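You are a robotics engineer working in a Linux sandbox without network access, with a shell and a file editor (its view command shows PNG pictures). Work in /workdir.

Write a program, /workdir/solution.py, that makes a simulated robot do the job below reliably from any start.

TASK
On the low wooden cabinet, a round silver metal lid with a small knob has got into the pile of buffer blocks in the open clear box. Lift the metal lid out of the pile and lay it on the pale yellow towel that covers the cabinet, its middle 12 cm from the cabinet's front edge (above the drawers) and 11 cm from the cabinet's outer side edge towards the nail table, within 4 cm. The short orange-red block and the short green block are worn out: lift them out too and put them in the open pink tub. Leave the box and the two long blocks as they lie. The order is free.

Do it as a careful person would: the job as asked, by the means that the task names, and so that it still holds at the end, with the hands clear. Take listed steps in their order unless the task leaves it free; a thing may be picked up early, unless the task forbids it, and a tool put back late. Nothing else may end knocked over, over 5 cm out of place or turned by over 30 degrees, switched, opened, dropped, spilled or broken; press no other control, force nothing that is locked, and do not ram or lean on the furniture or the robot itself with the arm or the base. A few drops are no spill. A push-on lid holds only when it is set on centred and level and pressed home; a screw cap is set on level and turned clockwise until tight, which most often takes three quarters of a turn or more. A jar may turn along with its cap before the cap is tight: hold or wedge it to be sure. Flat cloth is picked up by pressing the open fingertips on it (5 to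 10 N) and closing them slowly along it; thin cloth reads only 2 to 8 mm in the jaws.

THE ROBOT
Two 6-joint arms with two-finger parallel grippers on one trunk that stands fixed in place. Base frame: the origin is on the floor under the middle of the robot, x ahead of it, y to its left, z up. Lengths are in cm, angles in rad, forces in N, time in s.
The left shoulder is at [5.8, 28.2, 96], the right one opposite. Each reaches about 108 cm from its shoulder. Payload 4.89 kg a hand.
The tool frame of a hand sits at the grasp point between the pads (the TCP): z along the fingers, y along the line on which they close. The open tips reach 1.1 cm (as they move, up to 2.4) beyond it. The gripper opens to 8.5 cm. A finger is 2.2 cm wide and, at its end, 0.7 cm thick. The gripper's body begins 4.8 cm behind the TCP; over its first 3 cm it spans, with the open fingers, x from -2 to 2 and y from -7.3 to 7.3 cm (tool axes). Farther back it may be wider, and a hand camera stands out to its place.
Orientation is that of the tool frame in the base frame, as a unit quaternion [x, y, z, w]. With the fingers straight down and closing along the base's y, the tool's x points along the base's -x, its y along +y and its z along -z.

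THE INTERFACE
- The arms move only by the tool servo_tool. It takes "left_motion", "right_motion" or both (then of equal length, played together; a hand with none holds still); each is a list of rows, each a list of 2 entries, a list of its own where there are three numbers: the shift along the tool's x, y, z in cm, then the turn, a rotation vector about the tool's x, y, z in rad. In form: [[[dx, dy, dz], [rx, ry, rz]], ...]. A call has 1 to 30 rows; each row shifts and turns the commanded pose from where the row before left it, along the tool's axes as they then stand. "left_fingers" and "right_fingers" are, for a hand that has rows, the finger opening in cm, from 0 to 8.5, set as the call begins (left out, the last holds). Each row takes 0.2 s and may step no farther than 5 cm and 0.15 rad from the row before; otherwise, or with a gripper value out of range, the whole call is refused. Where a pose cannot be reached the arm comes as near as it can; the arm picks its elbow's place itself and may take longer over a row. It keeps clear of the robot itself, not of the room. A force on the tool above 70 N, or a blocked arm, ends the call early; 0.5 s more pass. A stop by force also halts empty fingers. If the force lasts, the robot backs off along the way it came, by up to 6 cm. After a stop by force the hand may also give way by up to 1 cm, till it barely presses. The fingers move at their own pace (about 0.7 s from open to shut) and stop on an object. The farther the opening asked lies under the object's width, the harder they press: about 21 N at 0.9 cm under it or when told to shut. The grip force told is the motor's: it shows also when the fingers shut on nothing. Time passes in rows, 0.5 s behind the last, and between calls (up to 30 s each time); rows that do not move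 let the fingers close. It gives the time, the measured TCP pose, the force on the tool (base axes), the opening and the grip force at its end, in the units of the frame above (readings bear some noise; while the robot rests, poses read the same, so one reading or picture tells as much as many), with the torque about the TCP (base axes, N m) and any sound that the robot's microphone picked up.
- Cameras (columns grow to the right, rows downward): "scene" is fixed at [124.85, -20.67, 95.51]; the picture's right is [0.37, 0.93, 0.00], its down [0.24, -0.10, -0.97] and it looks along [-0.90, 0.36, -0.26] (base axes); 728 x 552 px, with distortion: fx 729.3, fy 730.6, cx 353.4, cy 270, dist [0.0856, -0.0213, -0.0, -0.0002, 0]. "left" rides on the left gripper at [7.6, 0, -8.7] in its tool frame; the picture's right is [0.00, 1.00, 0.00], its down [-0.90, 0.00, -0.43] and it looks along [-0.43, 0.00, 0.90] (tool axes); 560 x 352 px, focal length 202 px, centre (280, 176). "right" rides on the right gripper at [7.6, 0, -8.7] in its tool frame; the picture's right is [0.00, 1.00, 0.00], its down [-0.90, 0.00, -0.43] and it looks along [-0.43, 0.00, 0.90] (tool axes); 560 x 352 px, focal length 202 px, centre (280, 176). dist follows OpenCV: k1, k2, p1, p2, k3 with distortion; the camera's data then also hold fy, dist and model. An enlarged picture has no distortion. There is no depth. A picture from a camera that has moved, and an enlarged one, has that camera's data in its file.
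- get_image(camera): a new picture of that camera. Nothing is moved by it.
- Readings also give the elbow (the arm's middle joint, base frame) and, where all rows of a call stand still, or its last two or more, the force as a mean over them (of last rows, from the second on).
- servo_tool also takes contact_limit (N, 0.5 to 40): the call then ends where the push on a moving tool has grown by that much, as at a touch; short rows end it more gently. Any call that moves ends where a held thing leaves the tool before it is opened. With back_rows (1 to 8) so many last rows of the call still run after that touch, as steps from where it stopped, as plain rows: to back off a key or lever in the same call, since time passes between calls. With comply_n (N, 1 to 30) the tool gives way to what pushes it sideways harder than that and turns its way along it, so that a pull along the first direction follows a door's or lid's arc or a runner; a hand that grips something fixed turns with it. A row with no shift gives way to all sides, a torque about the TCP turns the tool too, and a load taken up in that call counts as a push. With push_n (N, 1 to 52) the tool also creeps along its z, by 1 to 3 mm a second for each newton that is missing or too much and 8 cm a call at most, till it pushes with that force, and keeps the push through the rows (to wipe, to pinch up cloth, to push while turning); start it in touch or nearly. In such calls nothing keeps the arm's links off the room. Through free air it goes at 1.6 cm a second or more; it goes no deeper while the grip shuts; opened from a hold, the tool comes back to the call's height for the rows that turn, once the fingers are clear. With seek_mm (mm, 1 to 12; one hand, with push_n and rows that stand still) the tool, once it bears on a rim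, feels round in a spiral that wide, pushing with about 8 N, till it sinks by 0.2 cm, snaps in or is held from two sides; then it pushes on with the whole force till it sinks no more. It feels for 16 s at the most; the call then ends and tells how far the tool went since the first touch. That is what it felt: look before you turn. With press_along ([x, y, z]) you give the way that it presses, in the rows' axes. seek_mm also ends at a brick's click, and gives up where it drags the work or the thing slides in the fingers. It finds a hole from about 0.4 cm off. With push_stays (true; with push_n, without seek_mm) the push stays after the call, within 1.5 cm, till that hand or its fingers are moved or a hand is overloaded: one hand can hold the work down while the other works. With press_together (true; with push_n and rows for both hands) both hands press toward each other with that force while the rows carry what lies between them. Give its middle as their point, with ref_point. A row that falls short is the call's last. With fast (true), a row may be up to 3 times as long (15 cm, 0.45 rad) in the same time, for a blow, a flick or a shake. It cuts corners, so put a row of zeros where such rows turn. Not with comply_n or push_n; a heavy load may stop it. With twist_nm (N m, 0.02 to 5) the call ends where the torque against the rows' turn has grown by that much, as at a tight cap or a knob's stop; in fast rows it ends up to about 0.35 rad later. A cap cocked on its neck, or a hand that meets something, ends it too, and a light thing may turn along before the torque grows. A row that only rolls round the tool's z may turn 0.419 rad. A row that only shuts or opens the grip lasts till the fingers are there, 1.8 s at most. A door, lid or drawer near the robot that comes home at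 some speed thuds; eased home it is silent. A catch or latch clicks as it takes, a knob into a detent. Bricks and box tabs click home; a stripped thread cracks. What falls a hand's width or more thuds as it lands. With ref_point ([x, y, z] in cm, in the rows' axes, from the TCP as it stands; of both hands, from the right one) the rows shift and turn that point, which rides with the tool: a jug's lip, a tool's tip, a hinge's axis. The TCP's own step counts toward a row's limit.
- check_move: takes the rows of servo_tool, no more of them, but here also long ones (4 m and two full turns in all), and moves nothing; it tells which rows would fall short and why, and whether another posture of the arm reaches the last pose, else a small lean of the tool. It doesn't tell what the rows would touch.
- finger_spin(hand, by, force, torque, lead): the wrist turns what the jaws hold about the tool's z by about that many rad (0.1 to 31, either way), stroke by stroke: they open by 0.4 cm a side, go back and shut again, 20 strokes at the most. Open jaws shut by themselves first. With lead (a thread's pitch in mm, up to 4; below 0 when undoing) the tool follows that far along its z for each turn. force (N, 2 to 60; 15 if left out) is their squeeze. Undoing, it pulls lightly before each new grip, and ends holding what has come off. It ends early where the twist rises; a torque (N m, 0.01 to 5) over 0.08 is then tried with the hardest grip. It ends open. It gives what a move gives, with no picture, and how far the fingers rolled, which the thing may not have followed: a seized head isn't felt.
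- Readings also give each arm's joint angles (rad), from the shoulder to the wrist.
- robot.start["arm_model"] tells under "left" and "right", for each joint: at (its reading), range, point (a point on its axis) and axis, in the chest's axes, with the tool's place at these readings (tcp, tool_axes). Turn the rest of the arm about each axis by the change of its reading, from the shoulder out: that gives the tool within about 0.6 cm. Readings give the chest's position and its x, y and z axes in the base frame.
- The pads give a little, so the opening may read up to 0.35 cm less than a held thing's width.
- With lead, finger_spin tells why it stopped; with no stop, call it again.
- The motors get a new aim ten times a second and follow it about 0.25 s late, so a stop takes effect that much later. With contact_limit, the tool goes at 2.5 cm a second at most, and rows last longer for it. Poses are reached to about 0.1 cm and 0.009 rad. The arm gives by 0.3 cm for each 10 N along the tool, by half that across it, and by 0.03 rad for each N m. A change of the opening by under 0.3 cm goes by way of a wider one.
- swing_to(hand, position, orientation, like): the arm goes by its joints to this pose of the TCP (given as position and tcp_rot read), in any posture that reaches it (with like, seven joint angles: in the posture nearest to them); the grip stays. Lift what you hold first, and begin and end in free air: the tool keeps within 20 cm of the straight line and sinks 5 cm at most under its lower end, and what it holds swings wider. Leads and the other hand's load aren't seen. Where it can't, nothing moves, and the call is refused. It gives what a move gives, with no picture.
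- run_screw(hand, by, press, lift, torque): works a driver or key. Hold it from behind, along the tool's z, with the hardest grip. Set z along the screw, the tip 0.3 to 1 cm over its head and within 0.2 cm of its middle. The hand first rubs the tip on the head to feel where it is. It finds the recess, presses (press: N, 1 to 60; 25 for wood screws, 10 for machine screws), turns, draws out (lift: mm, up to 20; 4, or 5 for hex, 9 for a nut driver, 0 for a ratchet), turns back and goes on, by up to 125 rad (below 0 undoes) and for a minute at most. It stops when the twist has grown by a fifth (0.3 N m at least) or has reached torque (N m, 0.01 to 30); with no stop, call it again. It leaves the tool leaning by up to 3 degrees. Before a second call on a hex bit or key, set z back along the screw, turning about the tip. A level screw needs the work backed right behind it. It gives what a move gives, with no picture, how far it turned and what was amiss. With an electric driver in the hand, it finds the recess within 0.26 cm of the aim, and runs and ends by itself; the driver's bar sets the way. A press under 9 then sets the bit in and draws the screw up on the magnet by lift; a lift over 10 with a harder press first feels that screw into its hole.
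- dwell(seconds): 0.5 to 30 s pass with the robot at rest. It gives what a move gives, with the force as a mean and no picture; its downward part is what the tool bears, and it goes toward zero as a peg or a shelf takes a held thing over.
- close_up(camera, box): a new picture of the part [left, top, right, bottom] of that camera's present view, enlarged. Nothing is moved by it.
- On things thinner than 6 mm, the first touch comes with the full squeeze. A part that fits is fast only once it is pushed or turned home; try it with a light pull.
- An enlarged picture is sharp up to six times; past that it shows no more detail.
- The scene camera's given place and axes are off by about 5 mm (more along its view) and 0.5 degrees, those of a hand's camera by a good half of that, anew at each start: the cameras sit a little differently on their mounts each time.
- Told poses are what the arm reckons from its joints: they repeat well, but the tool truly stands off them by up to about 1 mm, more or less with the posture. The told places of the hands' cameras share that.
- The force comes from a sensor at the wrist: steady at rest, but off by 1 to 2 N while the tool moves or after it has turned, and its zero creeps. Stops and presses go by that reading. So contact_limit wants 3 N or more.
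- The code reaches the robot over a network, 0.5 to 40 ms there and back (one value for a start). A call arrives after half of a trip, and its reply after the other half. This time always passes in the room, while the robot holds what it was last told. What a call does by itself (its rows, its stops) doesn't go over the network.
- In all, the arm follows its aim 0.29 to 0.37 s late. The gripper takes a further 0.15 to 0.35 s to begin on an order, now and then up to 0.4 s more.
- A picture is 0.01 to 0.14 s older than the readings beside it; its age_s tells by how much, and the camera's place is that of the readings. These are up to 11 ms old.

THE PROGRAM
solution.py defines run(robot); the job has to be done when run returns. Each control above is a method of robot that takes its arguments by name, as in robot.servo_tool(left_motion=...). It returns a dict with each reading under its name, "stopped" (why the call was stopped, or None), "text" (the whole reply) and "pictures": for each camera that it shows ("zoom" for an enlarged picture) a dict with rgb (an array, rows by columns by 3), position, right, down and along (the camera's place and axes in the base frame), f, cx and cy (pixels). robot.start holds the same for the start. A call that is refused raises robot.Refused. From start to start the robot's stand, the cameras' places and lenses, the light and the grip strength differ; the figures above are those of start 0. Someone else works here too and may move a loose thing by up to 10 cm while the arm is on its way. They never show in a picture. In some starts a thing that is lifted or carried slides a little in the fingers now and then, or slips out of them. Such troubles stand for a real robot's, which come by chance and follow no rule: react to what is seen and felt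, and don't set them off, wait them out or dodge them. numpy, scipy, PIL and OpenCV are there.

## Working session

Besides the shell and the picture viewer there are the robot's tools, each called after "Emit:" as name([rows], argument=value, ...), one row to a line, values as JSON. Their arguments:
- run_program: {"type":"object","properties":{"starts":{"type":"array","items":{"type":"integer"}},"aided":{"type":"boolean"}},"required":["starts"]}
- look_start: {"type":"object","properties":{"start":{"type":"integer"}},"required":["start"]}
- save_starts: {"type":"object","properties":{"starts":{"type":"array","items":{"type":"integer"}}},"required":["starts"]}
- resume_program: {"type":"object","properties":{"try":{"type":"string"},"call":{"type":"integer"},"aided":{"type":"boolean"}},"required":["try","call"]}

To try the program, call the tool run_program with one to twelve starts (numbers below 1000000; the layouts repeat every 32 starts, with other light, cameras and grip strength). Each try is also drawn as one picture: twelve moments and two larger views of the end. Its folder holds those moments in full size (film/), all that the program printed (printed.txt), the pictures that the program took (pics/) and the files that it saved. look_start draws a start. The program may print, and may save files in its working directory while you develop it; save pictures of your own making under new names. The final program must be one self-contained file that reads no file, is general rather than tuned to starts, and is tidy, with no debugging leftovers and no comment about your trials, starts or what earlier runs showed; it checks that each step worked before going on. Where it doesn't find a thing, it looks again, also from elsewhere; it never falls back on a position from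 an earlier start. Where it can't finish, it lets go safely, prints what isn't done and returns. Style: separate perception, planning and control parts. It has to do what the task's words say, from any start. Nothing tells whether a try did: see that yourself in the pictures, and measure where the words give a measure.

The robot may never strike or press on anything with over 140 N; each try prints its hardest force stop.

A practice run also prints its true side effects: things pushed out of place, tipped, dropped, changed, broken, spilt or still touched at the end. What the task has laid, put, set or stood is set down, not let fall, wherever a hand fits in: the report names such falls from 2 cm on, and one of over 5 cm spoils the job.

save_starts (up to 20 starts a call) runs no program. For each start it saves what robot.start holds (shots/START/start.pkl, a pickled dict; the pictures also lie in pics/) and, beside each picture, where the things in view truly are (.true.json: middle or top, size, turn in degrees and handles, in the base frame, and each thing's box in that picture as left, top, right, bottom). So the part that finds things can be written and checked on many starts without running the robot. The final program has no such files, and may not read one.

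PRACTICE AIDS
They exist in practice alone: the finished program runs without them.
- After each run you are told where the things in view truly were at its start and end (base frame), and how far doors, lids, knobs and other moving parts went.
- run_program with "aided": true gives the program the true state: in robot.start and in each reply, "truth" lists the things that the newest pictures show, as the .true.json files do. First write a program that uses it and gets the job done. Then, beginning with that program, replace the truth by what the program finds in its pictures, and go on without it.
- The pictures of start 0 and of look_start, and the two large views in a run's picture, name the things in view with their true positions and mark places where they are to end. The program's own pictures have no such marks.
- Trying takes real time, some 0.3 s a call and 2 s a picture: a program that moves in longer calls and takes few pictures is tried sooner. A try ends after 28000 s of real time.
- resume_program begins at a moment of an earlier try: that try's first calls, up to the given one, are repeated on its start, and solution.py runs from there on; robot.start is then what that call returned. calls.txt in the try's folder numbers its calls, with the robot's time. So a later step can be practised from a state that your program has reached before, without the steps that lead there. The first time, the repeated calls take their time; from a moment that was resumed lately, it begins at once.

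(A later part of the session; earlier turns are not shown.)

```bash
cd /workdir && wc -l src/*.py && cat build.sh && cat src/a_head.py src/b_perc.py
```

```text
  164 src/a_head.py
  535 src/b_perc.py
  326 src/c_plan.py
  405 src/d_ctrl.py
   56 src/z_debug.py
   24 src/z_drop.py
   24 src/z_drop2.py
   22 src/z_move.py
 1556 total
#!/bin/bash
cd /workdir; cat src/a_head.py src/b_perc.py src/c_plan.py src/d_ctrl.py > perc.py; cat perc.py "$@" > solution.py; python3 -c "import solution"
"""Lay the metal lid on the towel and put the two short buffer blocks in the pink tub.

The right hand does the work and its camera does the looking.  The robot stands before
the cabinet's drawers, with the nail table to its right.  Lengths are in cm, in the base
frame unless said otherwise.  Parts: geometry, perception, planning, control, the job.
"""
import heapq
from contextlib import suppress
from dataclasses import dataclass, replace
from functools import cached_property
from itertools import product

import cv2
import numpy as np
from scipy.optimize import least_squares
from scipy.spatial.transform import Rotation

# ======================================================================================
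# The task and the sizes of things
# ======================================================================================

GOAL_FROM_FRONT, GOAL_FROM_SIDE, GOAL_TOLERANCE = 12.0, 11.0, 4.0
WORN_BLOCKS = ("green", "orange")
TO_MOVE = ("lid", *WORN_BLOCKS)
LABELS = {"lid": "the metal lid", "orange": "the orange-red block", "green": "the green block"}

BLOCK_SIZE = {"orange": np.array([2.4, 2.4, 4.6]), "green": np.array([2.0, 2.0, 5.6]),
              "yellow": np.array([9.0, 2.5, 2.5]), "grey": np.array([9.0, 2.5, 2.5])}
VESSEL_SIZE = {"tub": np.array([10.0, 11.5, 4.3]), "box": np.array([18.5, 11.8, 6.7])}
VESSEL_FLOOR, VESSEL_WALL, VESSEL_TAPER, VESSEL_CORNER = 0.4, 0.25, 0.5, 1.2
CABINET_DEPTH, CABINET_WIDTH, CABINET_WALL, CABINET_WALL_HEIGHT = 36.2, 48.6, 2.2, 5.5
TOWEL_THICKNESS = 0.4
LID_RADIUS, LID_RIM_HEIGHT, LID_TOP_RADIUS, LID_TOP_HEIGHT = 3.42, 0.4, 2.68, 0.65
KNOB_RADIUS, KNOB_HEIGHT, LID_HEIGHT = 1.0, 2.3, 2.7

CAMERA_ON_TOOL = np.array([7.6, 0.0, -8.7])
FULL_OPENING = 8.5

# ======================================================================================
# Geometry
# ======================================================================================

UP = np.array([0.0, 0.0, 1.0])
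FINGERS_DOWN = np.diag([-1.0, 1.0, -1.0])
CUBE = np.array(list(product((-0.5, 0.5), repeat=3)))


@dataclass(frozen=True)
class Pose:
    """A frame: its origin, and its axes as columns."""
    at: np.ndarray
    axes: np.ndarray

    def place(self, points):
        return np.asarray(points) @ self.axes.T + self.at

    def local(self, points):
        return (np.asarray(points) - self.at) @ self.axes

    def then(self, other):
        return Pose(self.place(other.at), self.axes @ other.axes)

    def inverse(self):
        return Pose(-self.at @ self.axes, self.axes.T)

    def shifted(self, shift):
        return Pose(self.at + shift, self.axes)

    def at_height(self, z):
        return self.shifted((z - self.at[2]) * UP)

    def is_like(self, other, within):
        """Whether another frame is within a distance of this one and turned much the same."""
        near = np.linalg.norm(self.at - other.at) < within
        return near and abs(self.axes - other.axes).max() < 0.2


def unit(vectors):
    return vectors / np.maximum(np.linalg.norm(vectors, axis=-1, keepdims=True), 1e-9)


def turn(axis, degrees):
    """Rotation matrix, or a stack of them, about an axis."""
    return Rotation.from_rotvec(np.multiply.outer(np.radians(degrees), axis)).as_matrix()


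def turn_between(a, b):
    """The least rotation that takes direction a to direction b."""
    axis = np.cross(a, b)
    return turn(unit(axis), np.degrees(np.arctan2(np.linalg.norm(axis), np.dot(a, b))))


def hand_axes(yaw, lean_x=0.0, lean_y=0.0):
    """Tool axes: fingers down, turned about the vertical, then leaned (degrees)."""
    lean = Rotation.from_rotvec([lean_x, lean_y, 0.0], degrees=True).as_matrix()
    return lean @ turn(UP, yaw) @ FINGERS_DOWN


def hand_angles(axes):
    """The inverse of hand_axes."""
    lean = turn_between(-UP, axes[:, 2])
    spin = lean.T @ axes @ FINGERS_DOWN
    return np.r_[np.degrees(np.arctan2(spin[1, 0], spin[0, 0])),
                 Rotation.from_matrix(lean).as_rotvec(degrees=True)[:2]]


def grid(xs, ys, zs):
    return np.stack(np.meshgrid(xs, ys, zs, indexing="ij"), -1).reshape(-1, 3).astype(float)


def span(half, step):
    """Evenly spaced values from -half to half, at most a step apart."""
    return np.linspace(-half, half, int(np.ceil(2 * half / step)) + 1)


def segment(a, b, step):
    """Points on a straight line, and its direction at each."""
    a, b = np.array(a, float), np.array(b, float)
    points = np.linspace(a, b, int(np.ceil(np.linalg.norm(b - a) / step)) + 1)
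    return points, np.tile(unit(b - a), (len(points), 1))


def circle(radius, z, count):
    """Points on a level circle, and its direction at each."""
    angle = np.arange(count) * 2 * np.pi / count
    out = np.column_stack([np.cos(angle), np.sin(angle), 0 * angle])
    return radius * out + z * UP, np.cross(UP, out)


def joined(*curves):
    return tuple(np.concatenate(part) for part in zip(*curves))


def rectangle(length, width, z, step, corner=0.0):
    """The straight sides of a level rectangle, without its rounded corners."""
    x, y = length / 2, width / 2
    return joined(*[segment([corner - x, s * y, z], [x - corner, s * y, z], step) for s in (-1, 1)],
                  *[segment([s * x, corner - y, z], [s * x, y - corner, z], step) for s in (-1, 1)])


def box_distance(points, middle, size):
    """Signed distance of points from a box that lies along the axes."""
    beyond = np.abs(points - middle) - size / 2
    return np.linalg.norm(np.maximum(beyond, 0), axis=-1) + np.minimum(beyond.max(-1), 0)


def tip_reach(opening):
    """How far the finger tips, which swing on links, stand beyond the TCP."""
    return np.sqrt(5.7 ** 2 - (opening / 2 - 0.63) ** 2) - 3.3


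def hand_boxes(opening):
    """The fingers, their links and the palm as boxes (middle, size) in the tool frame."""
    tip = tip_reach(opening)
    parts = ((2.2, 0.75, 0.0, 3.8), (1.6, 1.45, 1.2, 3.8),
             (3.9, 1.8, 3.8, 5.7), (3.9, 3.1, 4.4, 10.0))
    boxes = [(np.array([0, side * (opening + thick) / 2, tip - (near + far) / 2]),
              np.array([wide, thick, far - near]))
             for wide, thick, near, far in parts for side in (-1, 1)]
    links = (np.array([0, 0, -6.0]), np.array([3.9, opening + 1.0, 2.4]))
    palm = (np.array([0, 0, -15.0]), np.array([7.6, 9.0, 16.0]))
    return boxes + [links, palm]


# ======================================================================================
# Perception
# ======================================================================================

EDGE_DIRECTIONS = 12
PLAN_PIXELS_PER_CM = 12
BURNT_OUT = np.log(244)

# Tests on log(R/G), log(G/B) and log brightness, each taken relative to the towel's.
COLOURS = {
    "towel": lambda red, warm, light: (abs(red) < 0.06) & (abs(warm) < 0.1) & (light > -0.4),
    "orange": lambda red, warm, light: (red > 0.45) & (red > 0.27 - 0.53 * light) & (light > -1.4),
    "green": lambda red, warm, light: (red < -0.2) & (warm > 0.1),
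    "yellow": lambda red, warm, light: (abs(red) < 0.18) & (warm > 0.25),
    "pink": lambda red, warm, light: (abs(red - 0.24) < 0.12) & (warm < 0) & (light > -0.8),
    "metal": lambda red, warm, light: ((red < 0.06) & (warm < -0.14)
                                       | (abs(red) < 0.2) & (light < -0.78)),
    "dark": lambda red, warm, light: (red < 0.06) & (warm < -0.12) & (light < -0.38),
    "clear": lambda red, warm, light: (red < 0.1) & (warm < -0.04) & (light < -0.05),
    "any": lambda red, warm, light: np.isfinite(light),
}


class View:
    """A picture of the hand camera, with what is worked out from it."""

    def __init__(self, picture, mount, white, hidden):
        """mount: the camera's shift and turn on the hand; white: the towel's log colour;
        hidden: point sets whose hulls block the sight."""
        self.rgb = np.asarray(picture["rgb"], np.float32)
        self.size = np.array(self.rgb.shape[1::-1])
        self.told = Pose(np.array(picture["position"], float),
                         np.column_stack([picture["right"], picture["down"], picture["along"]]))
        self.focal, self.centre = picture["f"], np.array([picture["cx"], picture["cy"]])
        self.white, self.hidden, self.masks = white, hidden, {}
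        self.remount(mount)

    def remount(self, mount):
        self.eye = self.told.then(Pose(mount[:3], Rotation.from_rotvec(mount[3:]).as_matrix()))

    def project(self, points):
        seen = self.eye.local(points)
        return seen[..., :2] / np.maximum(seen[..., 2:], 0.5) * self.focal + self.centre

    def pixels_per_cm(self, points):
        return self.focal / np.maximum(self.eye.local(points)[..., 2], 0.5)

    def rays(self, pixels):
        flat = (np.asarray(pixels) - self.centre) / self.focal
        return unit(flat @ self.eye.axes[:, :2].T + self.eye.axes[:, 2])

    def on_level(self, pixels, z):
        rays = self.rays(pixels)
        return self.eye.at + rays * (z - self.eye.at[2]) / rays[..., 2:]

    def lookup(self, points):
        """Rows and columns of points, and whether they are in sight."""
        pixels = np.rint(self.project(points)).astype(int)
        inside = np.clip(pixels, 0, self.size - 1)
        rows, columns = inside[..., 1], inside[..., 0]
        return rows, columns, (pixels == inside).all(-1) & self.in_sight[rows, columns]

    def plan(self, image, middle, half):
        """An image redrawn on a level square as from above; rows run along x."""
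        steps = span(half, 1 / PLAN_PIXELS_PER_CM)
        pixels = self.project(middle + grid(steps, steps, [0])).astype(np.float32)
        return cv2.remap(image.astype(np.float32), pixels.reshape(len(steps), -1, 2), None,
                         cv2.INTER_LINEAR)

    def mask(self, colour):
        if colour not in self.masks:
            r, g, b = np.moveaxis(self.log_colour - self.white, -1, 0)
            test = COLOURS[colour](r - g, g - b, np.maximum(r, g))
            if colour == "towel":
                test |= self.burnt_yellow
            self.masks[colour] = test & self.in_sight
        return self.masks[colour]

    @property
    def burnt_yellow(self):
        """Pixels too bright for a true hue that may still be pale yellow."""
        r, g, b = np.moveaxis(self.log_colour, -1, 0)
        return (r > BURNT_OUT) & (r - g < 0.16) & (g - b > 0.02) & (g - b < 0.5)

    @cached_property
    def log_colour(self):
        return np.log(cv2.GaussianBlur(self.rgb, (0, 0), 0.9) + 4)

    @cached_property
    def in_sight(self):
        blocked = np.zeros(self.rgb.shape[:2], np.uint8)
        for points in self.hidden:
            cv2.fillConvexPoly(blocked, cv2.convexHull(self.project(points).astype(np.int32)), 1)
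        return cv2.dilate(blocked, np.ones((9, 9), np.uint8)) == 0

    @cached_property
    def edge_distance(self):
        """For each direction, the distance in pixels to the nearest edge that runs that way."""
        r, g, b = np.moveaxis(np.log(cv2.GaussianBlur(self.rgb, (0, 0), 1.1) + 25), -1, 0)
        channels = np.dstack([(r + g + b) / 3, 2 * (r - g), 2 * (g - b)])
        dx, dy = (cv2.Sobel(channels, cv2.CV_32F, *order) * 1000 for order in ((1, 0), (0, 1)))
        strongest = np.hypot(dx, dy).argmax(-1)[..., None]
        dx, dy = (np.take_along_axis(d, strongest, -1)[..., 0] for d in (dx, dy))
        edges = cv2.Canny(dx.astype(np.int16), dy.astype(np.int16), 200, 420, L2gradient=True) > 0
        direction = np.arctan2(dx, -dy) / np.pi * EDGE_DIRECTIONS
        maps = []
        for index in range(EDGE_DIRECTIONS):
            along = (direction - index + 1.1) % EDGE_DIRECTIONS < 2.2
            maps.append(cv2.distanceTransform(np.uint8(~(edges & along)), cv2.DIST_L2, 5))
        return np.minimum(maps, 1000)


def blobs(mask, least_area):
    """The connected parts of a mask, largest first."""
    clean = cv2.morphologyEx(np.uint8(mask), cv2.MORPH_OPEN, np.ones((3, 3), np.uint8))
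    _, labels, stats, _ = cv2.connectedComponentsWithStats(clean, connectivity=4)
    areas = stats[1:, cv2.CC_STAT_AREA]
    return [labels == index + 1 for index in np.argsort(-areas) if areas[index] >= least_area]


def centroid(blob):
    return np.argwhere(blob).mean(0)[::-1]


def triangulate(views, pixels):
    """The point nearest to the rays through one pixel of each view."""
    across = [np.eye(3) - np.outer(ray, ray) for ray in map(View.rays, views, pixels)]
    return np.linalg.lstsq(sum(across), sum(a @ v.eye.at for a, v in zip(across, views)),
                           rcond=None)[0]


# ---- The towel, and the camera's place on the hand ------------------------------------

def towel_blob(view):
    """The large pale yellow patch that is bordered by dark red wood, or None."""
    r, g, b = np.moveaxis(view.log_colour, -1, 0)
    pale = (abs(r - g - 0.06) < 0.13) & (abs(g - b - 0.32) < 0.19) | view.burnt_yellow
    pale &= view.in_sight
    if pale.sum() < 1000:
        return None
    best, best_border = None, 0.2
    for blob in blobs(pale & (g > np.percentile(g[pale], 95) - 0.35), 1000):
        around = (cv2.dilate(np.uint8(blob), np.ones((13, 13), np.uint8)) > 0) & ~blob
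        border = np.mean((r - g)[around] > np.median((r - g)[blob]) + 0.25)
        if border > best_border:
            best, best_border = blob, border
    return best


def find_towel(views):
    """The middle of the towel's outline and a bare spot on it, from two wide views; or None."""
    patches = [towel_blob(view) for view in views]
    if any(patch is None for patch in patches):
        return None
    pixels = np.argwhere(patches[0])[::3, ::-1]

    def mismatch(z):
        rows, columns, seen = views[1].lookup(views[0].on_level(pixels, z))
        return np.sum(seen & ~patches[1][rows, columns]) + 0.2 * np.sum(~seen)

    rough = triangulate(views, [centroid(patch) for patch in patches])
    z = min(rough[2] + span(12, 0.2), key=mismatch)
    points = np.concatenate([view.on_level(np.argwhere(patch)[:, ::-1], z)
                             for view, patch in zip(views, patches)])
    middle = np.percentile(points, [0.5, 99.5], axis=0).mean(0)
    return middle, barest_spot(views[0], patches[0], middle)


def barest_spot(view, patch, middle, half=22):
    """The middle of the largest circle of bare towel."""
    bare = np.uint8(view.plan(patch, middle, half) > 0.5)
    bare = cv2.morphologyEx(bare, cv2.MORPH_CLOSE, np.ones((9, 9), np.uint8))
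    room = cv2.distanceTransform(np.pad(bare, 1), cv2.DIST_L2, 5)[1:-1, 1:-1]
    cell = np.array(np.unravel_index(room.argmax(), room.shape))
    return middle + np.r_[cell / PLAN_PIXELS_PER_CM - half, 0]


def towel_colour(views, spot):
    """The towel's log colour about a bare spot; the hue is taken where it is not burnt out."""
< truncated lines 356-395 >
...ew.remount(values[:6])
        z = spot[2] + values[6]
        return np.concatenate([(view.project(views[0].on_level(a, z)) - b).ravel()
                               for view, a, b in matches])

    fit = least_squares(gaps, np.zeros(7), loss="soft_l1", x_scale=[1, 1, 1, 0.03, 0.03, 0.03, 1])
    sound = np.median(abs(fit.fun)) < 1.0 and np.linalg.norm(fit.x[:3]) < 2.0
    return (fit.x[:6], spot[2] + fit.x[6]) if sound else None


# ---- Things that are found by their outlines ------------------------------------------

@dataclass(frozen=True)
class Outline:
    """Edges of a thing in its own frame, and points on it that show one colour."""
    points: np.ndarray
    directions: np.ndarray
    inner: np.ndarray
    colour: str


def flat_outline(size, z, corner, colour):
    return Outline(*rectangle(size[0], size[1], z, 0.8, corner),
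                   grid(span(0.4 * size[0], 2.0), span(0.35 * size[1], 1.5), [z]), colour)


def cabinet_outline():
    x, y, z = CABINET_DEPTH / 2, CABINET_WIDTH / 2, CABINET_WALL_HEIGHT - 0.2
    edges = joined(segment([-x, 8 - y, -TOWEL_THICKNESS], [-x, y - 3, -TOWEL_THICKNESS], 1.0),
                   segment([x, 3 - y, z], [x, y - 3, z], 3.0),
                   *[segment([5 - x, s * y, z], [x - 2, s * y, z], 1.5) for s in (-1, 1)])
    return Outline(*edges, grid(span(12, 6), span(18, 6), [0]), "towel")


LID_FACE = joined(circle(2.3, LID_TOP_HEIGHT, 10), circle(1.5, LID_TOP_HEIGHT, 6))[0]
LID_EDGES = joined(circle(LID_RADIUS, LID_RIM_HEIGHT, 48), circle(KNOB_RADIUS, KNOB_HEIGHT, 24),
                   circle(LID_TOP_RADIUS, LID_TOP_HEIGHT, 24))
OUTLINES = {
    "cabinet": cabinet_outline(),
    "tub": flat_outline(VESSEL_SIZE["tub"], VESSEL_SIZE["tub"][2], VESSEL_CORNER, "pink"),
    "box": flat_outline(VESSEL_SIZE["box"], VESSEL_SIZE["box"][2], VESSEL_CORNER, "clear"),
    "yellow": flat_outline(BLOCK_SIZE["yellow"], BLOCK_SIZE["yellow"][2] / 2, 0.3, "yellow"),
    "grey": flat_outline(BLOCK_SIZE["grey"], BLOCK_SIZE["grey"][2] / 2, 0.3, "dark"),
    "lid": Outline(*circle(LID_RADIUS, LID_RIM_HEIGHT, 48), LID_FACE, "metal"),
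    "knob": Outline(*circle(KNOB_RADIUS, KNOB_HEIGHT, 24), LID_FACE, "metal"),
    "lid and knob": Outline(*LID_EDGES, LID_FACE, "metal"),
    "held lid": Outline(*LID_EDGES, LID_FACE, "any"),
}


def outline_score(outline, views, at, axes, tolerance):
    """How well the views bear out each of many poses, from 0 to 1."""
    to_base = np.swapaxes(axes, 1, 2)
    points = outline.points @ to_base + at[:, None]
    ahead = points + 0.1 * outline.directions @ to_base
    inner = outline.inner @ to_base + at[:, None]
    on_edge = edge_count = in_colour = colour_count = 0.0
    for view in views:
        rows, columns, seen = view.lookup(points)
        step = view.project(ahead) - view.project(points)
        direction = np.rint(np.arctan2(step[..., 1], step[..., 0]) / np.pi * EDGE_DIRECTIONS)
        gap = view.edge_distance[direction.astype(int) % EDGE_DIRECTIONS, rows, columns]
        gap = gap / (tolerance * view.pixels_per_cm(at)[:, None])
        # A flat thing seen edge on would fit any straight edge.
        facing = abs(np.sum(unit(at - view.eye.at) * axes[:, :, 2], -1))
        weight = np.clip((facing - 0.12) / 0.2, 0, 1)
        on_edge += weight * np.sum(seen / (1 + gap ** 2), -1)
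        edge_count += weight * seen.sum(-1)
        rows, columns, seen = view.lookup(inner)
        in_colour += np.sum(seen & view.mask(outline.colour)[rows, columns], -1)
        colour_count += seen.sum(-1)
    edges = on_edge / np.maximum(edge_count, 0.55 * len(views) * len(outline.points))
    return edges * (0.3 + 0.7 * np.minimum(1.4 * in_colour / np.maximum(colour_count, 1), 1))


def outline_fit(name, views, pose, tolerance=0.2):
    return outline_score(OUTLINES[name], views, pose.at[None], pose.axes[None], tolerance)[0]


def refine_outline(name, views, pose, free, spread=0.5):
    """Improve a pose by a narrowing random search; unless free, the thing stays level."""
    outline, random = OUTLINES[name], np.random.default_rng(0)
    radius = np.linalg.norm(outline.points[:, :2], axis=1).mean()
    moves = np.array([1, 1, 1, 1.5, 1.5, 0] if free else [1, 1, 0, 0, 0, 1])
    while spread > 0.02:
        steps = random.normal(size=(120 if free else 50, 6)) * moves * spread
        steps[0] = 0
        turns = Rotation.from_rotvec(steps[:, 3:] / radius)
        scores = outline_score(outline, views, pose.at + steps[:, :3],
                               pose.axes @ turns.as_matrix(), max(spread, 0.12))
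        best = np.argsort(-scores)[:4]
        pose = Pose(pose.at + steps[best, :3].mean(0), pose.axes @ turns[best].mean().as_matrix())
        spread *= 0.75
    return pose


def likely_poses(name, views, places, turns, count, floor=None):
    """Refined poses near the most promising of the places, each tried with all turns.

    Given a floor, the thing may lean and rise over it; otherwise it stays level.
    """
    outline, free = OUTLINES[name], floor is not None
    scores = np.zeros((len(turns), len(places)))
    for row, axes in zip(scores, turns):
        possible = places[:, 2] + (outline.points @ axes[2]).min() > (floor if free else -np.inf)
        row[possible] = outline_score(outline, views, places[possible], axes[None], 0.5)
    return [refine_outline(name, views, Pose(places[best], turns[scores[:, best].argmax()]), free)
            for best in np.argsort(-scores.max(0))[:count]]


def search_outline(name, views, places, turns, least_score):
    """The best level pose near any of the places and turns, or None if none is convincing."""
    best = max(likely_poses(name, views, places, turns, 6),
               key=lambda pose: outline_fit(name, views, pose), default=None)
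    return best if best and outline_fit(name, views, best) >= least_score else None


def places_showing(name, views, places, most):
    """Those places at which the views show most of a thing's colour."""
    outline, hits, count = OUTLINES[name], 0, 0
    for view in views:
        rows, columns, seen = view.lookup(places[:, None] + circle(1.0, outline.inner[0, 2], 6)[0])
        hits += np.sum(seen & view.mask(outline.colour)[rows, columns], -1)
        count += seen.sum(-1)
    share = hits / np.maximum(count, 3.6 * len(views))
    order = np.argsort(-share)[:most]
    return places[order[share[order] > 0.5]]


def find_cabinet(views, near):
    """The frame in the middle of the cabinet's top, at the towel's height; x points back."""
    places = near + grid(span(8, 0.8), span(8, 0.8), [0])
    return search_outline("cabinet", views, places, turn(UP, span(20, 2.5)), 0.45)


def over_cabinet(cabinet, heights):
    xs, ys = (span(side / 2 - CABINET_WALL, 0.9) for side in (CABINET_DEPTH, CABINET_WIDTH))
    return cabinet.place(grid(xs, ys, heights))


def find_vessel(name, views, cabinet):
    """The frame in the middle of a vessel's underside, or None."""
    outline, places = OUTLINES[name], over_cabinet(cabinet, [0])
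    probes = places[:, None] + grid(span(4, 2), span(4, 2), [outline.inner[0, 2] / 2])
    hits = 0
    for view in views:
        rows, columns, seen = view.lookup(probes)
        hits += np.sum(np.where(seen, view.mask(outline.colour)[rows, columns], 0.3), -1)
    places = places[np.argsort(-hits)[:300]]
    return search_outline(name, views, places, turn(UP, np.arange(-90, 90, 7.5)), 0.35)


def find_long_block(name, views, cabinet):
    height = VESSEL_FLOOR + BLOCK_SIZE[name][2] / 2
    places = places_showing(name, views, over_cabinet(cabinet, [height]), 150)
    return search_outline(name, views, places, turn(UP, np.arange(-90, 90, 10)), 0.3)


def find_lid(views, cabinet):
    """The frame in the middle of the lid's underside, with z toward the knob; or None."""
    places = places_showing("lid", views, over_cabinet(cabinet, np.arange(0, 8, 0.9)), 1500)
    leans = [turn(turn(UP, bearing)[:, 0], lean)
             for lean, count in ((0, 1), (20, 6), (40, 12), (60, 16), (78, 18))
             for bearing in np.arange(count) * 360 / count]
    best, best_score = None, 0.68
    for rim in likely_poses("lid", views, places, leans, 20, floor=cabinet.at[2] - 0.4):
        flipped = rim.then(Pose(2 * LID_RIM_HEIGHT * UP, turn([1, 0, 0], 180)))
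        up, down = sorted((rim, flipped), key=lambda pose: -pose.axes[2, 2])
        rim_fit = outline_fit("lid", views, rim)
        knob_up, knob_down = (outline_fit("knob", views, pose) for pose in (up, down))
        score = rim_fit + 0.3 * max(knob_up, knob_down)
        if score > best_score:
            best, best_score = up if knob_up > max(knob_down, 0.45 * rim_fit) else down, score
    return best and refine_lid(views, best)


def refine_lid(views, pose):
    shown = "lid and knob" if pose.axes[2, 2] > 0 else "lid"
    return refine_outline(shown, views, pose, free=True, spread=0.15)


# ---- Things that are found by their colour --------------------------------------------

BEARINGS = circle(1.0, 0, 24)[0][:, :2]


@dataclass(frozen=True)
class Sighting:
    view: View
    middle: np.ndarray
    extents: np.ndarray
    clear: np.ndarray


def sight_block(name, view):
    """A block's blob in a view, or None: its middle, how far it extends in each direction,
    and whether that end of it is in the clear."""
    found = blobs(view.mask(name), 40)
    if not found:
        return None
    hull = cv2.convexHull(np.argwhere(found[0])[:, ::-1].astype(np.int32))[:, 0]
    extents = hull @ BEARINGS.T
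    ends = hull[extents.argmax(0)]
    others = np.uint8(np.any([view.mask(colour) for colour in WORN_BLOCKS if colour != name], 0))
    others = cv2.morphologyEx(others, cv2.MORPH_OPEN, np.ones((3, 3), np.uint8)) > 0
    clear = cv2.erode(np.uint8(view.in_sight & ~others), np.ones((9, 9), np.uint8), borderValue=0)
    return Sighting(view, centroid(found[0]), extents.max(0), clear[ends[:, 1], ends[:, 0]] > 0)


def block_gaps(name, pose, sightings):
    """By how much the block's outline at a pose stands beyond its blobs, in cm.

    Its lower corners are often hidden or in shade, so they count less where they are missing.
    """
    rounding = 0.15
    corners = pose.place(CUBE * (BLOCK_SIZE[name] - 2 * rounding))
    gaps = []
    for sighting in sightings:
        extents = sighting.view.project(corners) @ BEARINGS.T
        gap = (extents.max(0) - sighting.extents) / sighting.view.pixels_per_cm(pose.at) + rounding
        weight = np.where(corners[extents.argmax(0), 2] > pose.at[2], 1.0, 0.15)
        gaps.append(np.where(gap > 0, sighting.clear * weight * gap, gap))
    return np.concatenate(gaps)


def refine_block(name, pose, sightings, may_lean):
    """The cost and pose of the best fit; the block may be partly hidden, but its blobs
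    may not stick out of it."""
    def moved(values):
        turned = Rotation.from_rotvec(values[3:] if may_lean else values[3] * UP)
        return Pose(pose.at + values[:3], turned.as_matrix() @ pose.axes)

    def errors(values):
        gaps = block_gaps(name, moved(values), sightings)
        return np.where(gaps > 0, 0.07 * np.sqrt(np.log1p((gaps / 0.07) ** 2)), gaps)

    fit = least_squares(errors, np.zeros(6 if may_lean else 4), loss="soft_l1", f_scale=0.2,
                        max_nfev=30)
    return fit.cost * (1.8 if may_lean else 1.0), moved(fit.x)


def find_block(name, views, cabinet):
    """The frame in the middle of a short block, with z along it; or None."""
    sightings = list(filter(None, (sight_block(name, view) for view in views)))
    if len(sightings) < 2:
        return None
    middle = triangulate([s.view for s in sightings], [s.middle for s in sightings])
    postures = [(0, yaw) for yaw in range(0, 90, 30)] + [(90, yaw) for yaw in range(0, 180, 30)]
    postures += [(lean, yaw) for lean in (25, 65) for yaw in range(0, 360, 60)]
    fits = [refine_block(name, Pose(middle, turn(UP, yaw) @ turn([0, 1, 0], lean)), sightings,
                         may_lean=lean % 90 != 0) for lean, yaw in postures]
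    _, pose = min(fits, key=lambda fit: fit[0])
    agrees = np.median(abs(block_gaps(name, pose, sightings))) < 0.15
    return pose if agrees and 0 < cabinet.local(pose.at)[2] < 10 else None


# ---- All things together --------------------------------------------------------------

THINGS = ("tub", "box", "yellow", "grey", *TO_MOVE)


def find_thing(name, views, cabinet):
    if name == "lid":
        return find_lid(views, cabinet)
    if name in VESSEL_SIZE:
        return find_vessel(name, views, cabinet)
    return (find_block if name in WORN_BLOCKS else find_long_block)(name, views, cabinet)


def confirm(name, pose, views, close_view):
    """The pose of the lid or a short block, improved by a close view; None if it has gone."""
    views = [*views, close_view]
    if name == "lid":
        pose = refine_lid([*views, close_view], pose)
        return pose if outline_fit("lid", [close_view], pose, 0.3) > 0.4 else None
    sightings = [sight_block(name, view) for view in views]
    if sightings[-1] is None:
        return None
    leans = abs(pose.axes[2]).max() < 0.9999
    _, pose = refine_block(name, pose, list(filter(None, sightings)), leans)
    gaps = block_gaps(name, pose, sightings[-1:])
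    return pose if np.median(abs(gaps)) < 0.2 and gaps.min() > -0.35 else None


def tub_is_at(before, found, view):
    """Whether a view shows the tub where it was, as well as where it is found in that view."""
    still = refine_outline("tub", [view], before, free=False, spread=0.12)
    return outline_fit("tub", [view], still) > outline_fit("tub", [view], found) - 0.07


def find_slide(name, held, pinch, view, tool):
    """The new pose, in the tool frame, of a held thing that has slid or has swung about the
    point where it is pinched; None unless the view clearly shows that."""
    sighting = None if name == "lid" else sight_block(name, view)

    def slid(x, y, z, swing):
        return Pose(pinch + [x, y, z], turn([0, 1, 0], 25 * swing)).then(held.shifted(-pinch))

    def best_of(slides):
        poses = [tool.then(slid(*slide)) for slide in slides]
        if sighting:
            gaps = np.array([block_gaps(name, pose, [sighting]) for pose in poses])
            scores = np.mean(1 / (1 + (gaps / 0.15) ** 2), -1)
        else:
            scores = outline_score(OUTLINES["held lid"], [view], np.array([p.at for p in poses]),
                                   np.array([p.axes for p in poses]), 0.15)
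        scores -= 0.05 * np.linalg.norm(slides, axis=1)
        return scores.max(), slides[scores.argmax()]

    if name != "lid" and sighting is None:
        return None
    fine = np.array(list(product(span(0.3, 0.1), span(0.1, 0.1), span(0.2, 0.1), span(0.2, 0.1))))
    coarse = np.array(list(product(span(1.2, 0.2), [0], 0.8 + span(1.2, 0.2), span(1.8, 0.2))))
    score, slide = best_of(best_of(coarse)[1] + fine)
    return slid(*slide) if score > best_of(fine)[0] + 0.03 else None
```

```bash
cd /workdir && sed -n 188,235p src/b_perc.py; cat src/c_plan.py
```

```text
    """Pixels of two views that show the same bits of the towel's pattern."""
    plans = [view.plan(view.log_colour[..., 1], middle, half) for view in (first, second)]
    plans = [plan - cv2.GaussianBlur(plan, (0, 0), 8) for plan in plans]
    bare = np.minimum(*[view.plan(view.mask("towel"), middle, half) for view in (first, second)])
    reach, cells = patch + search, []
    for i, j in product(range(reach, len(bare) - reach, 24), repeat=2):
        window = np.s_[i - patch:i + patch, j - patch:j + patch]
        if bare[window].mean() < 0.95:
            continue
        likeness = cv2.matchTemplate(plans[1][i - reach:i + reach, j - reach:j + reach],
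                                     plans[0][window], cv2.TM_CCOEFF_NORMED)
        u, v = np.unravel_index(likeness.argmax(), likeness.shape)
        if likeness[u, v] > 0.7 and 0 < u < 2 * search and 0 < v < 2 * search:
            peak = [(a - c) / (2 * (a + c - 2 * b) - 1e-9)
                    for a, b, c in (likeness[u - 1:u + 2, v], likeness[u, v - 1:v + 2])]
            cells.append([[i, j, 0], [i + u + peak[0] - search, j + v + peak[1] - search, 0]])
    points = middle + np.reshape(cells, (-1, 2, 3)) / PLAN_PIXELS_PER_CM - [half, half, 0]
    return first.project(points[:, 0]), second.project(points[:, 1])


def calibrate(views, spot):
    """The camera's mount and the towel's height that make shifted and leaning views agree.

    Gives None if the views do not settle them.
    """
    matches = [(view, *match_weave(views[0], view, spot)) for view in views[1:]]
    if min(len(pixels) for _, pixels, _ in matches) < 6:
        return None

    def gaps(values):
        for view in views:
            view.remount(values[:6])
        z = spot[2] + values[6]
        return np.concatenate([(view.project(views[0].on_level(a, z)) - b).ravel()
                               for view, a, b in matches])

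    fit = least_squares(gaps, np.zeros(7), loss="soft_l1", x_scale=[1, 1, 1, 0.03, 0.03, 0.03, 1])
    sound = np.median(abs(fit.fun)) < 1.0 and np.linalg.norm(fit.x[:3]) < 2.0
    return (fit.x[:6], spot[2] + fit.x[6]) if sound else None


# ---- Things that are found by their outlines ------------------------------------------

@dataclass(frozen=True)
class Outline:
    """Edges of a thing in its own frame, and points on it that show one colour."""
    points: np.ndarray
    directions: np.ndarray
# ======================================================================================
# Planning
# ======================================================================================

AMPLE_ROOM = 0.6        # more clearance than this earns a plan nothing
SCANT_ROOM = 0.3        # with less clearance than this a touch is likely
LEAST_ROOM = -0.25      # loose things may be brushed by this much when there is no other way
SLIDE_ALLOWANCE = 0.6
WRIST_YAW = 125         # degrees either way
WRIST_BOXES = [(CAMERA_ON_TOOL + [0, 0, -1.5], np.array([4.5, 5.0, 5.0])),
               (np.array([0, 0, -22.0]), np.array([11.0, 11.0, 16.0]))]


def box_surface(size, step=0.5):
    points = grid(*[span(side / 2, step) for side in size])
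    return points[np.isclose(abs(points), size / 2).any(1)]


def vessel_surface(size):
    rings = []
    for z in np.linspace(VESSEL_FLOOR, size[2], 14):
        inset = VESSEL_WALL + VESSEL_TAPER * (1 - z / size[2])
        half = np.r_[size[:2] / 2 - inset - VESSEL_CORNER, np.inf]
        ring = rectangle(*(size[:2] - 2 * inset), z, 0.5)[0]
        core = np.clip(ring, -half, half)
        rings.append(core + VESSEL_CORNER * unit(ring - core))
    return np.concatenate(rings + [rectangle(*size, 0.5, VESSEL_CORNER)[0]])


def cabinet_surface():
    points = grid(span(CABINET_DEPTH / 2, 0.7), span(CABINET_WIDTH / 2, 0.7),
                  np.linspace(0.5, CABINET_WALL_HEIGHT, 6))
    return points[(abs(points[:, 1]) > CABINET_WIDTH / 2 - CABINET_WALL)
                  | (points[:, 0] > CABINET_DEPTH / 2 - CABINET_WALL)]


def lid_surface():
    rings = ((LID_RADIUS, 0), (LID_RADIUS, LID_RIM_HEIGHT), (LID_TOP_RADIUS, LID_TOP_HEIGHT),
             (2.0, LID_TOP_HEIGHT), (1.3, LID_TOP_HEIGHT), (2.0, 0), (KNOB_RADIUS, KNOB_HEIGHT),
             (0.8 * KNOB_RADIUS, LID_HEIGHT))
    return joined(*[circle(radius, z, 36) for radius, z in rings])[0]


SURFACES = {"cabinet": cabinet_surface(), "lid": lid_surface(),
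            **{name: box_surface(size) for name, size in BLOCK_SIZE.items()},
            **{name: vessel_surface(size) for name, size in VESSEL_SIZE.items()}}


@dataclass(frozen=True)
class Plan:
    """A pose of the tool at which to grip or to let go; width is the thing's, as it lies
    between the fingers."""
    tool: Pose
    width: float
    opening: float
    merit: float


def lid_goal(cabinet):
    return cabinet.place([GOAL_FROM_FRONT - CABINET_DEPTH / 2,
                          GOAL_FROM_SIDE - CABINET_WIDTH / 2, 0])


def is_over(point, vessel, scene):
    return vessel in scene and (abs(scene[vessel].local(point)) < VESSEL_SIZE[vessel] / 2)[:2].all()


def in_vessel(point, scene):
    return any(is_over(point, vessel, scene) for vessel in VESSEL_SIZE)


def floor_under(point, scene):
    return scene["cabinet"].at[2] + VESSEL_FLOOR * in_vessel(point, scene)


def is_done(name, scene):
    """Whether a thing is seen at rest where the task wants it."""
    if name not in scene:
        return False
    pose = scene[name]
    foot = pose.place(SURFACES[name])[:, 2].min() - floor_under(pose.at, scene)
    if name in WORN_BLOCKS:
        return is_over(pose.at, "tub", scene) and foot < 1.0
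    miss = np.hypot(*(pose.at - lid_goal(scene["cabinet"]))[:2])
    lies = pose.axes[2, 2] > 0.97 or pose.axes[2, 2] < -0.6
    return miss < GOAL_TOLERANCE - 0.5 and foot < 0.8 and lies and not in_vessel(pose.at, scene)


def with_tub_at(tub, scene):
    """The scene with the tub, and what is in it, at a new place."""
    before = scene.get("tub", tub)
    if tub.axes[:, 0] @ before.axes[:, 0] < 0:
        tub = Pose(tub.at, turn(UP, 180) @ tub.axes)
    change = tub.then(before.inverse())
    contents = {name: change.then(scene[name]) for name in TO_MOVE
                if name in scene and is_over(scene[name].at, "tub", scene)}
    return {**scene, **contents, "tub": tub}


def obstacles(scene, without, near, within=20):
    points = np.concatenate([pose.place(SURFACES[name])
                             for name, pose in scene.items() if name != without])
    return points[np.hypot(*(points - near)[:, :2].T) < within]


def hand_room(plan, points, floor):
    """The least gap between other things and the open hand, with all that lies between its
    fingers, at the pose and on the way to it."""
    room, local = np.inf, plan.tool.local(points)
    between = ((tip_reach(plan.width) - 2) * UP, np.array([2.2, plan.opening + 1.5, 4.0]))
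    boxes = hand_boxes(plan.opening) + WRIST_BOXES + [between]
    for middle, size in boxes:
        near = local[(abs(local[:, :2] - middle[:2]) < size[:2] / 2 + 2).all(1)]
        room = min(room, box_distance(near, middle - 3 * UP, size + 6 * UP).min(initial=np.inf))
    lowest = min(plan.tool.place(middle + CUBE * size)[:, 2].min() for middle, size in boxes)
    return room if lowest > floor + 0.25 else -np.inf


def within_wrist(axes, most_lean):
    yaw, *lean = hand_angles(axes)
    return abs(yaw) <= WRIST_YAW and np.hypot(*lean) <= most_lean


def rank(plans, room_of):
    """Yield the plans that have room, best first by their own merit and that room."""
    waiting = []
    for index, plan in enumerate(sorted(plans, key=lambda plan: -plan.merit)):
        while waiting and -waiting[0][0] >= plan.merit:
            yield heapq.heappop(waiting)[2]
        room = room_of(plan)
        if room > LEAST_ROOM:
            cost = 6 * max(AMPLE_ROOM - room, 0) + 8 * max(SCANT_ROOM - room, 0)
            heapq.heappush(waiting, (cost - plan.merit, index, plan))
    yield from (plan for _, _, plan in sorted(waiting))


def grip_axes(approach, across):
    approach = unit(approach - across * (approach @ across))
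    return np.column_stack([np.cross(across, approach), across, approach])


def grips_at(point, axes, beyond, width, merit):
    """Plans, from a wide opening to a tight one, that put the shut tips so far beyond a point."""
    tool = Pose(point + axes[:, 2] * (beyond - tip_reach(width)), axes)
    return [Plan(tool, width, min(width + spare, FULL_OPENING), merit - cost)
            for spare, cost in ((1.7, 0.0), (0.9, 0.9), (0.5, 2.2))]


def awkwardness(axes):
    yaw, *lean = hand_angles(axes)
    return abs(yaw + 45) / 400 + np.hypot(*lean) / 100


def pinch_lines(pose):
    """Lines along which a block can be pinched, each with the axis whose faces the pads meet."""
    slopes = abs(pose.axes[2])
    lines = [(axis, pose.axes[:, axis]) for axis in range(3) if slopes[axis] < 0.7]
    if slopes[:2].min() > 0.15:
        lines.append((slopes[:2].argmin(), unit(np.cross(pose.axes[:, 2], UP))))
    return [(axis, sign * line) for axis, line in lines for sign in (1, -1)]


def block_grips(name, pose):
    size, surface = BLOCK_SIZE[name], pose.place(SURFACES[name])
    for (axis, across), pitch, roll in product(pinch_lines(pose), (0, 20, -20, 35, -35),
                                               (0, 15, -15)):
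        axes = grip_axes(-UP, across) @ turn([0, 1, 0], pitch) @ turn([1, 0, 0], roll)
        if not within_wrist(axes, 42):
            continue
        cost = awkwardness(axes) + abs(roll) / 15 + abs(pitch) / 50
        on_face = np.isclose(SURFACES[name][:, axis], size[axis] / 2)
        offsets = [0] if axis == 2 else np.linspace(-1, 1, 5) * (size[2] / 2 - 0.8)
        for offset, aside, beyond in product(offsets, (0, 0.6, -0.6), (1.5, 1.1, 0.7, 0.3, -0.1)):
            point = pose.place(offset * UP) + aside * axes[:, 0]
            x, y, z = ((surface - point) @ axes).T
            passed = (abs(x) < 1.15) & (z < beyond)
            area = passed[on_face].mean() * size.prod() / size[axis]
            if area > 1.2 and z[on_face].min() > beyond - 3.5:
                low, high = y[passed].min(), y[passed].max()
                lever = np.hypot(*(point - pose.at)[:2])
                merit = 0.5 * min(area, 4.5) - 0.3 * lever - 0.25 * (high - low) - cost
                middle = point + axes[:, 1] * (low + high) / 2
                yield from grips_at(middle, axes, beyond, high - low, merit)


def lid_grips(pose):
    """Grips on the knob and, as a second choice, across the rim."""
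    normal = pose.axes[:, 2]
    level = unit(np.cross(normal, UP)) if abs(normal[2]) < 0.99 else pose.axes[:, 0]
    for spin, pitch in product(range(0, 360, 15), range(-75, 76, 15)):
        across = turn(normal, spin) @ level
        merit = -2 * abs(across[2]) - abs(pitch) / 15
        axes = grip_axes(-normal, across) @ turn([0, 1, 0], pitch)
        if within_wrist(axes, 50):
            slant = np.radians(abs(pitch))
            beyond = (KNOB_HEIGHT - LID_TOP_HEIGHT - 0.35 - 1.1 * np.sin(slant)) / np.cos(slant)
            yield from grips_at(pose.place(KNOB_HEIGHT * UP), axes, beyond, 2 * KNOB_RADIUS,
                                merit - awkwardness(axes))
        axes = grip_axes(normal, across) @ turn([0, 1, 0], pitch)
        if within_wrist(axes, 50):
            yield from grips_at(pose.at, axes, 0.9, 2 * LID_RADIUS, merit - awkwardness(axes) - 5)


def plan_grips(name, scene, failed):
    """Ways to grip a thing, best first; those like the failed tool poses come later."""
    def failures(tool):
        return sum(tool.is_like(other, 1.0) for other in failed)

    pose = scene[name]
    plans = [replace(plan, merit=plan.merit - failures(plan.tool))
             for plan in (lid_grips(pose) if name == "lid" else block_grips(name, pose))]
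    points, floor = obstacles(scene, name, pose.at), floor_under(pose.at, scene)
    return rank(plans, lambda plan: hand_room(plan, points, floor))


@dataclass(frozen=True)
class Load:
    """A thing in the hand: its pose in the tool frame and the opening that it keeps."""
    name: str
    pose: Pose
    width: float

    @property
    def points(self):
        return self.pose.place(SURFACES[self.name])

    @property
    def pinch(self):
        """Where the pads bear on the thing."""
        if self.name != "lid":
            return (tip_reach(self.width) - 1.0) * UP
        return self.pose.place(KNOB_HEIGHT * UP if self.width < LID_RADIUS else 0 * UP)

    def level_axes(self, yaw, most_lean):
        """Tool axes that bring the thing as near to resting flat as the lean allows, and the
        tilt that is left, in degrees."""
        faces = self.pose.axes.T[2:] if self.name == "lid" else self.pose.axes.T
        up = min([*faces, *-faces], key=lambda axis: axis[2])
        tilt = np.degrees(np.arccos(np.clip(-up[2], -1, 1)))
        lean = min(tilt, most_lean)
        return hand_axes(yaw) @ turn(unit(np.cross(UP, up)), lean), tilt - lean

    def hang(self, axes):
        """How far the thing reaches under the TCP."""
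        return -(self.points @ axes[2]).min()

    def deepest_hang(self, axes):
        """The same, should the thing swing down in the fingers and slide a little."""
        radius = np.linalg.norm(self.points - self.pinch, axis=1).max()
        return radius - self.pinch @ axes[2] + SLIDE_ALLOWANCE

    def room(self, tool, points):
        """The least level gap between the thing and points around it."""
        pose = tool.then(self.pose)
        if self.name == "lid":
            return np.hypot(*(points - pose.at)[:, :2].T).min(initial=np.inf) - LID_RADIUS
        beside = pose.local(points * [1, 1, 0] + pose.at[2] * UP)
        return box_distance(beside, 0, BLOCK_SIZE[self.name]).min(initial=np.inf)


def load_after_grip(name, pose, tool, width):
    """How a thing sits in the hand once the pads have centred and squared it."""
    held = tool.inverse().then(pose)
    if name != "lid":
        across = max((sign * axis for axis in held.axes.T for sign in (1, -1)),
                     key=lambda axis: axis[1])
        held = Pose(held.at, turn_between(across, [0, 1, 0]) @ held.axes)
    return Load(name, Pose(held.at * [1, 0, 1], held.axes), width)


def goal_spots(name, scene):
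    """Where a thing may be put, as (point, hand yaw, merit)."""
    if name == "lid":
        goal = lid_goal(scene["cabinet"])
        return [(goal + shift, yaw, -0.5 * np.linalg.norm(shift) - abs(yaw) / 200)
                for shift in grid(span(3, 0.5), span(3, 0.5), [0]) for yaw in range(-90, 91, 45)
                if np.linalg.norm(shift) < GOAL_TOLERANCE - 0.8]
    tub = scene["tub"]
    tub_yaw = np.degrees(np.arctan2(tub.axes[1, 0], tub.axes[0, 0]))
    yaws = [((tub_yaw + turned + 180) % 360 - 180, 0.0 if turned % 180 == 90 else 0.4)
            for turned in range(0, 360, 45)]
    return [(tub.place([x, y, VESSEL_FLOOR]), yaw,
             -0.3 * np.hypot(x, abs(y) - 2.1) - 0.01 * y - cost - abs(yaw + 45) / 400)
            for x, y in product(span(2.8, 0.7), span(3.5, 0.7)) for yaw, cost in yaws]


def spare_spots(scene, near):
    """Places on the towel for a thing that cannot go where it belongs."""
    points = scene["cabinet"].place(grid(span(10, 2), span(16, 2), [0]))
    return [(point, yaw, -0.05 * np.hypot(*(point - near)[:2])) for point in points
            for yaw in (0, -90) if not in_vessel(point, scene)]


def plan_releases(load, spots, scene):
    """Ways to set the load down at one of the spots, best first."""
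    plans, tilt = [], load.level_axes(0, 0)[1]
    for (point, yaw, merit), lean in product(spots, {min(tilt, most) for most in (60, 45, 30, 15)}):
        axes, tilt_left = load.level_axes(yaw, lean)
        if within_wrist(axes, 62) and tilt_left < 32:
            tool = Pose(point - axes @ load.pose.at, axes).at_height(point[2] + load.hang(axes))
            plans.append(Plan(tool, load.width, min(load.width + 1.3, FULL_OPENING),
                              merit - tilt_left / 8))

    def room_of(plan):
        points = everything[np.hypot(*(everything - plan.tool.at)[:, :2].T) < 20]
        load_room = load.room(plan.tool, points)
        if load_room < 0.2:
            return -np.inf
        return min(load_room - 0.3, hand_room(plan, points, floor_under(plan.tool.at, scene) - 0.2))

    everything = obstacles(scene, load.name, scene["cabinet"].at, np.inf)
    return rank(plans, room_of)


def clear_height(scene):
    """A level over the tops of all things on the cabinet."""
    tops = obstacles(scene, None, scene["cabinet"].at, np.inf)[:, 2]
    return max(tops.max(), scene["cabinet"].at[2] + VESSEL_SIZE["box"][2]) + 1.4


def stand_off(tool, height):
    """The pose back along the fingers, by 4 cm at least, at which the tips are over a height."""
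    rise = height + 3.0 - tool.at[2]
    return tool.shifted(-tool.axes[:, 2] * max(4.0, rise / -tool.axes[2, 2]))
```

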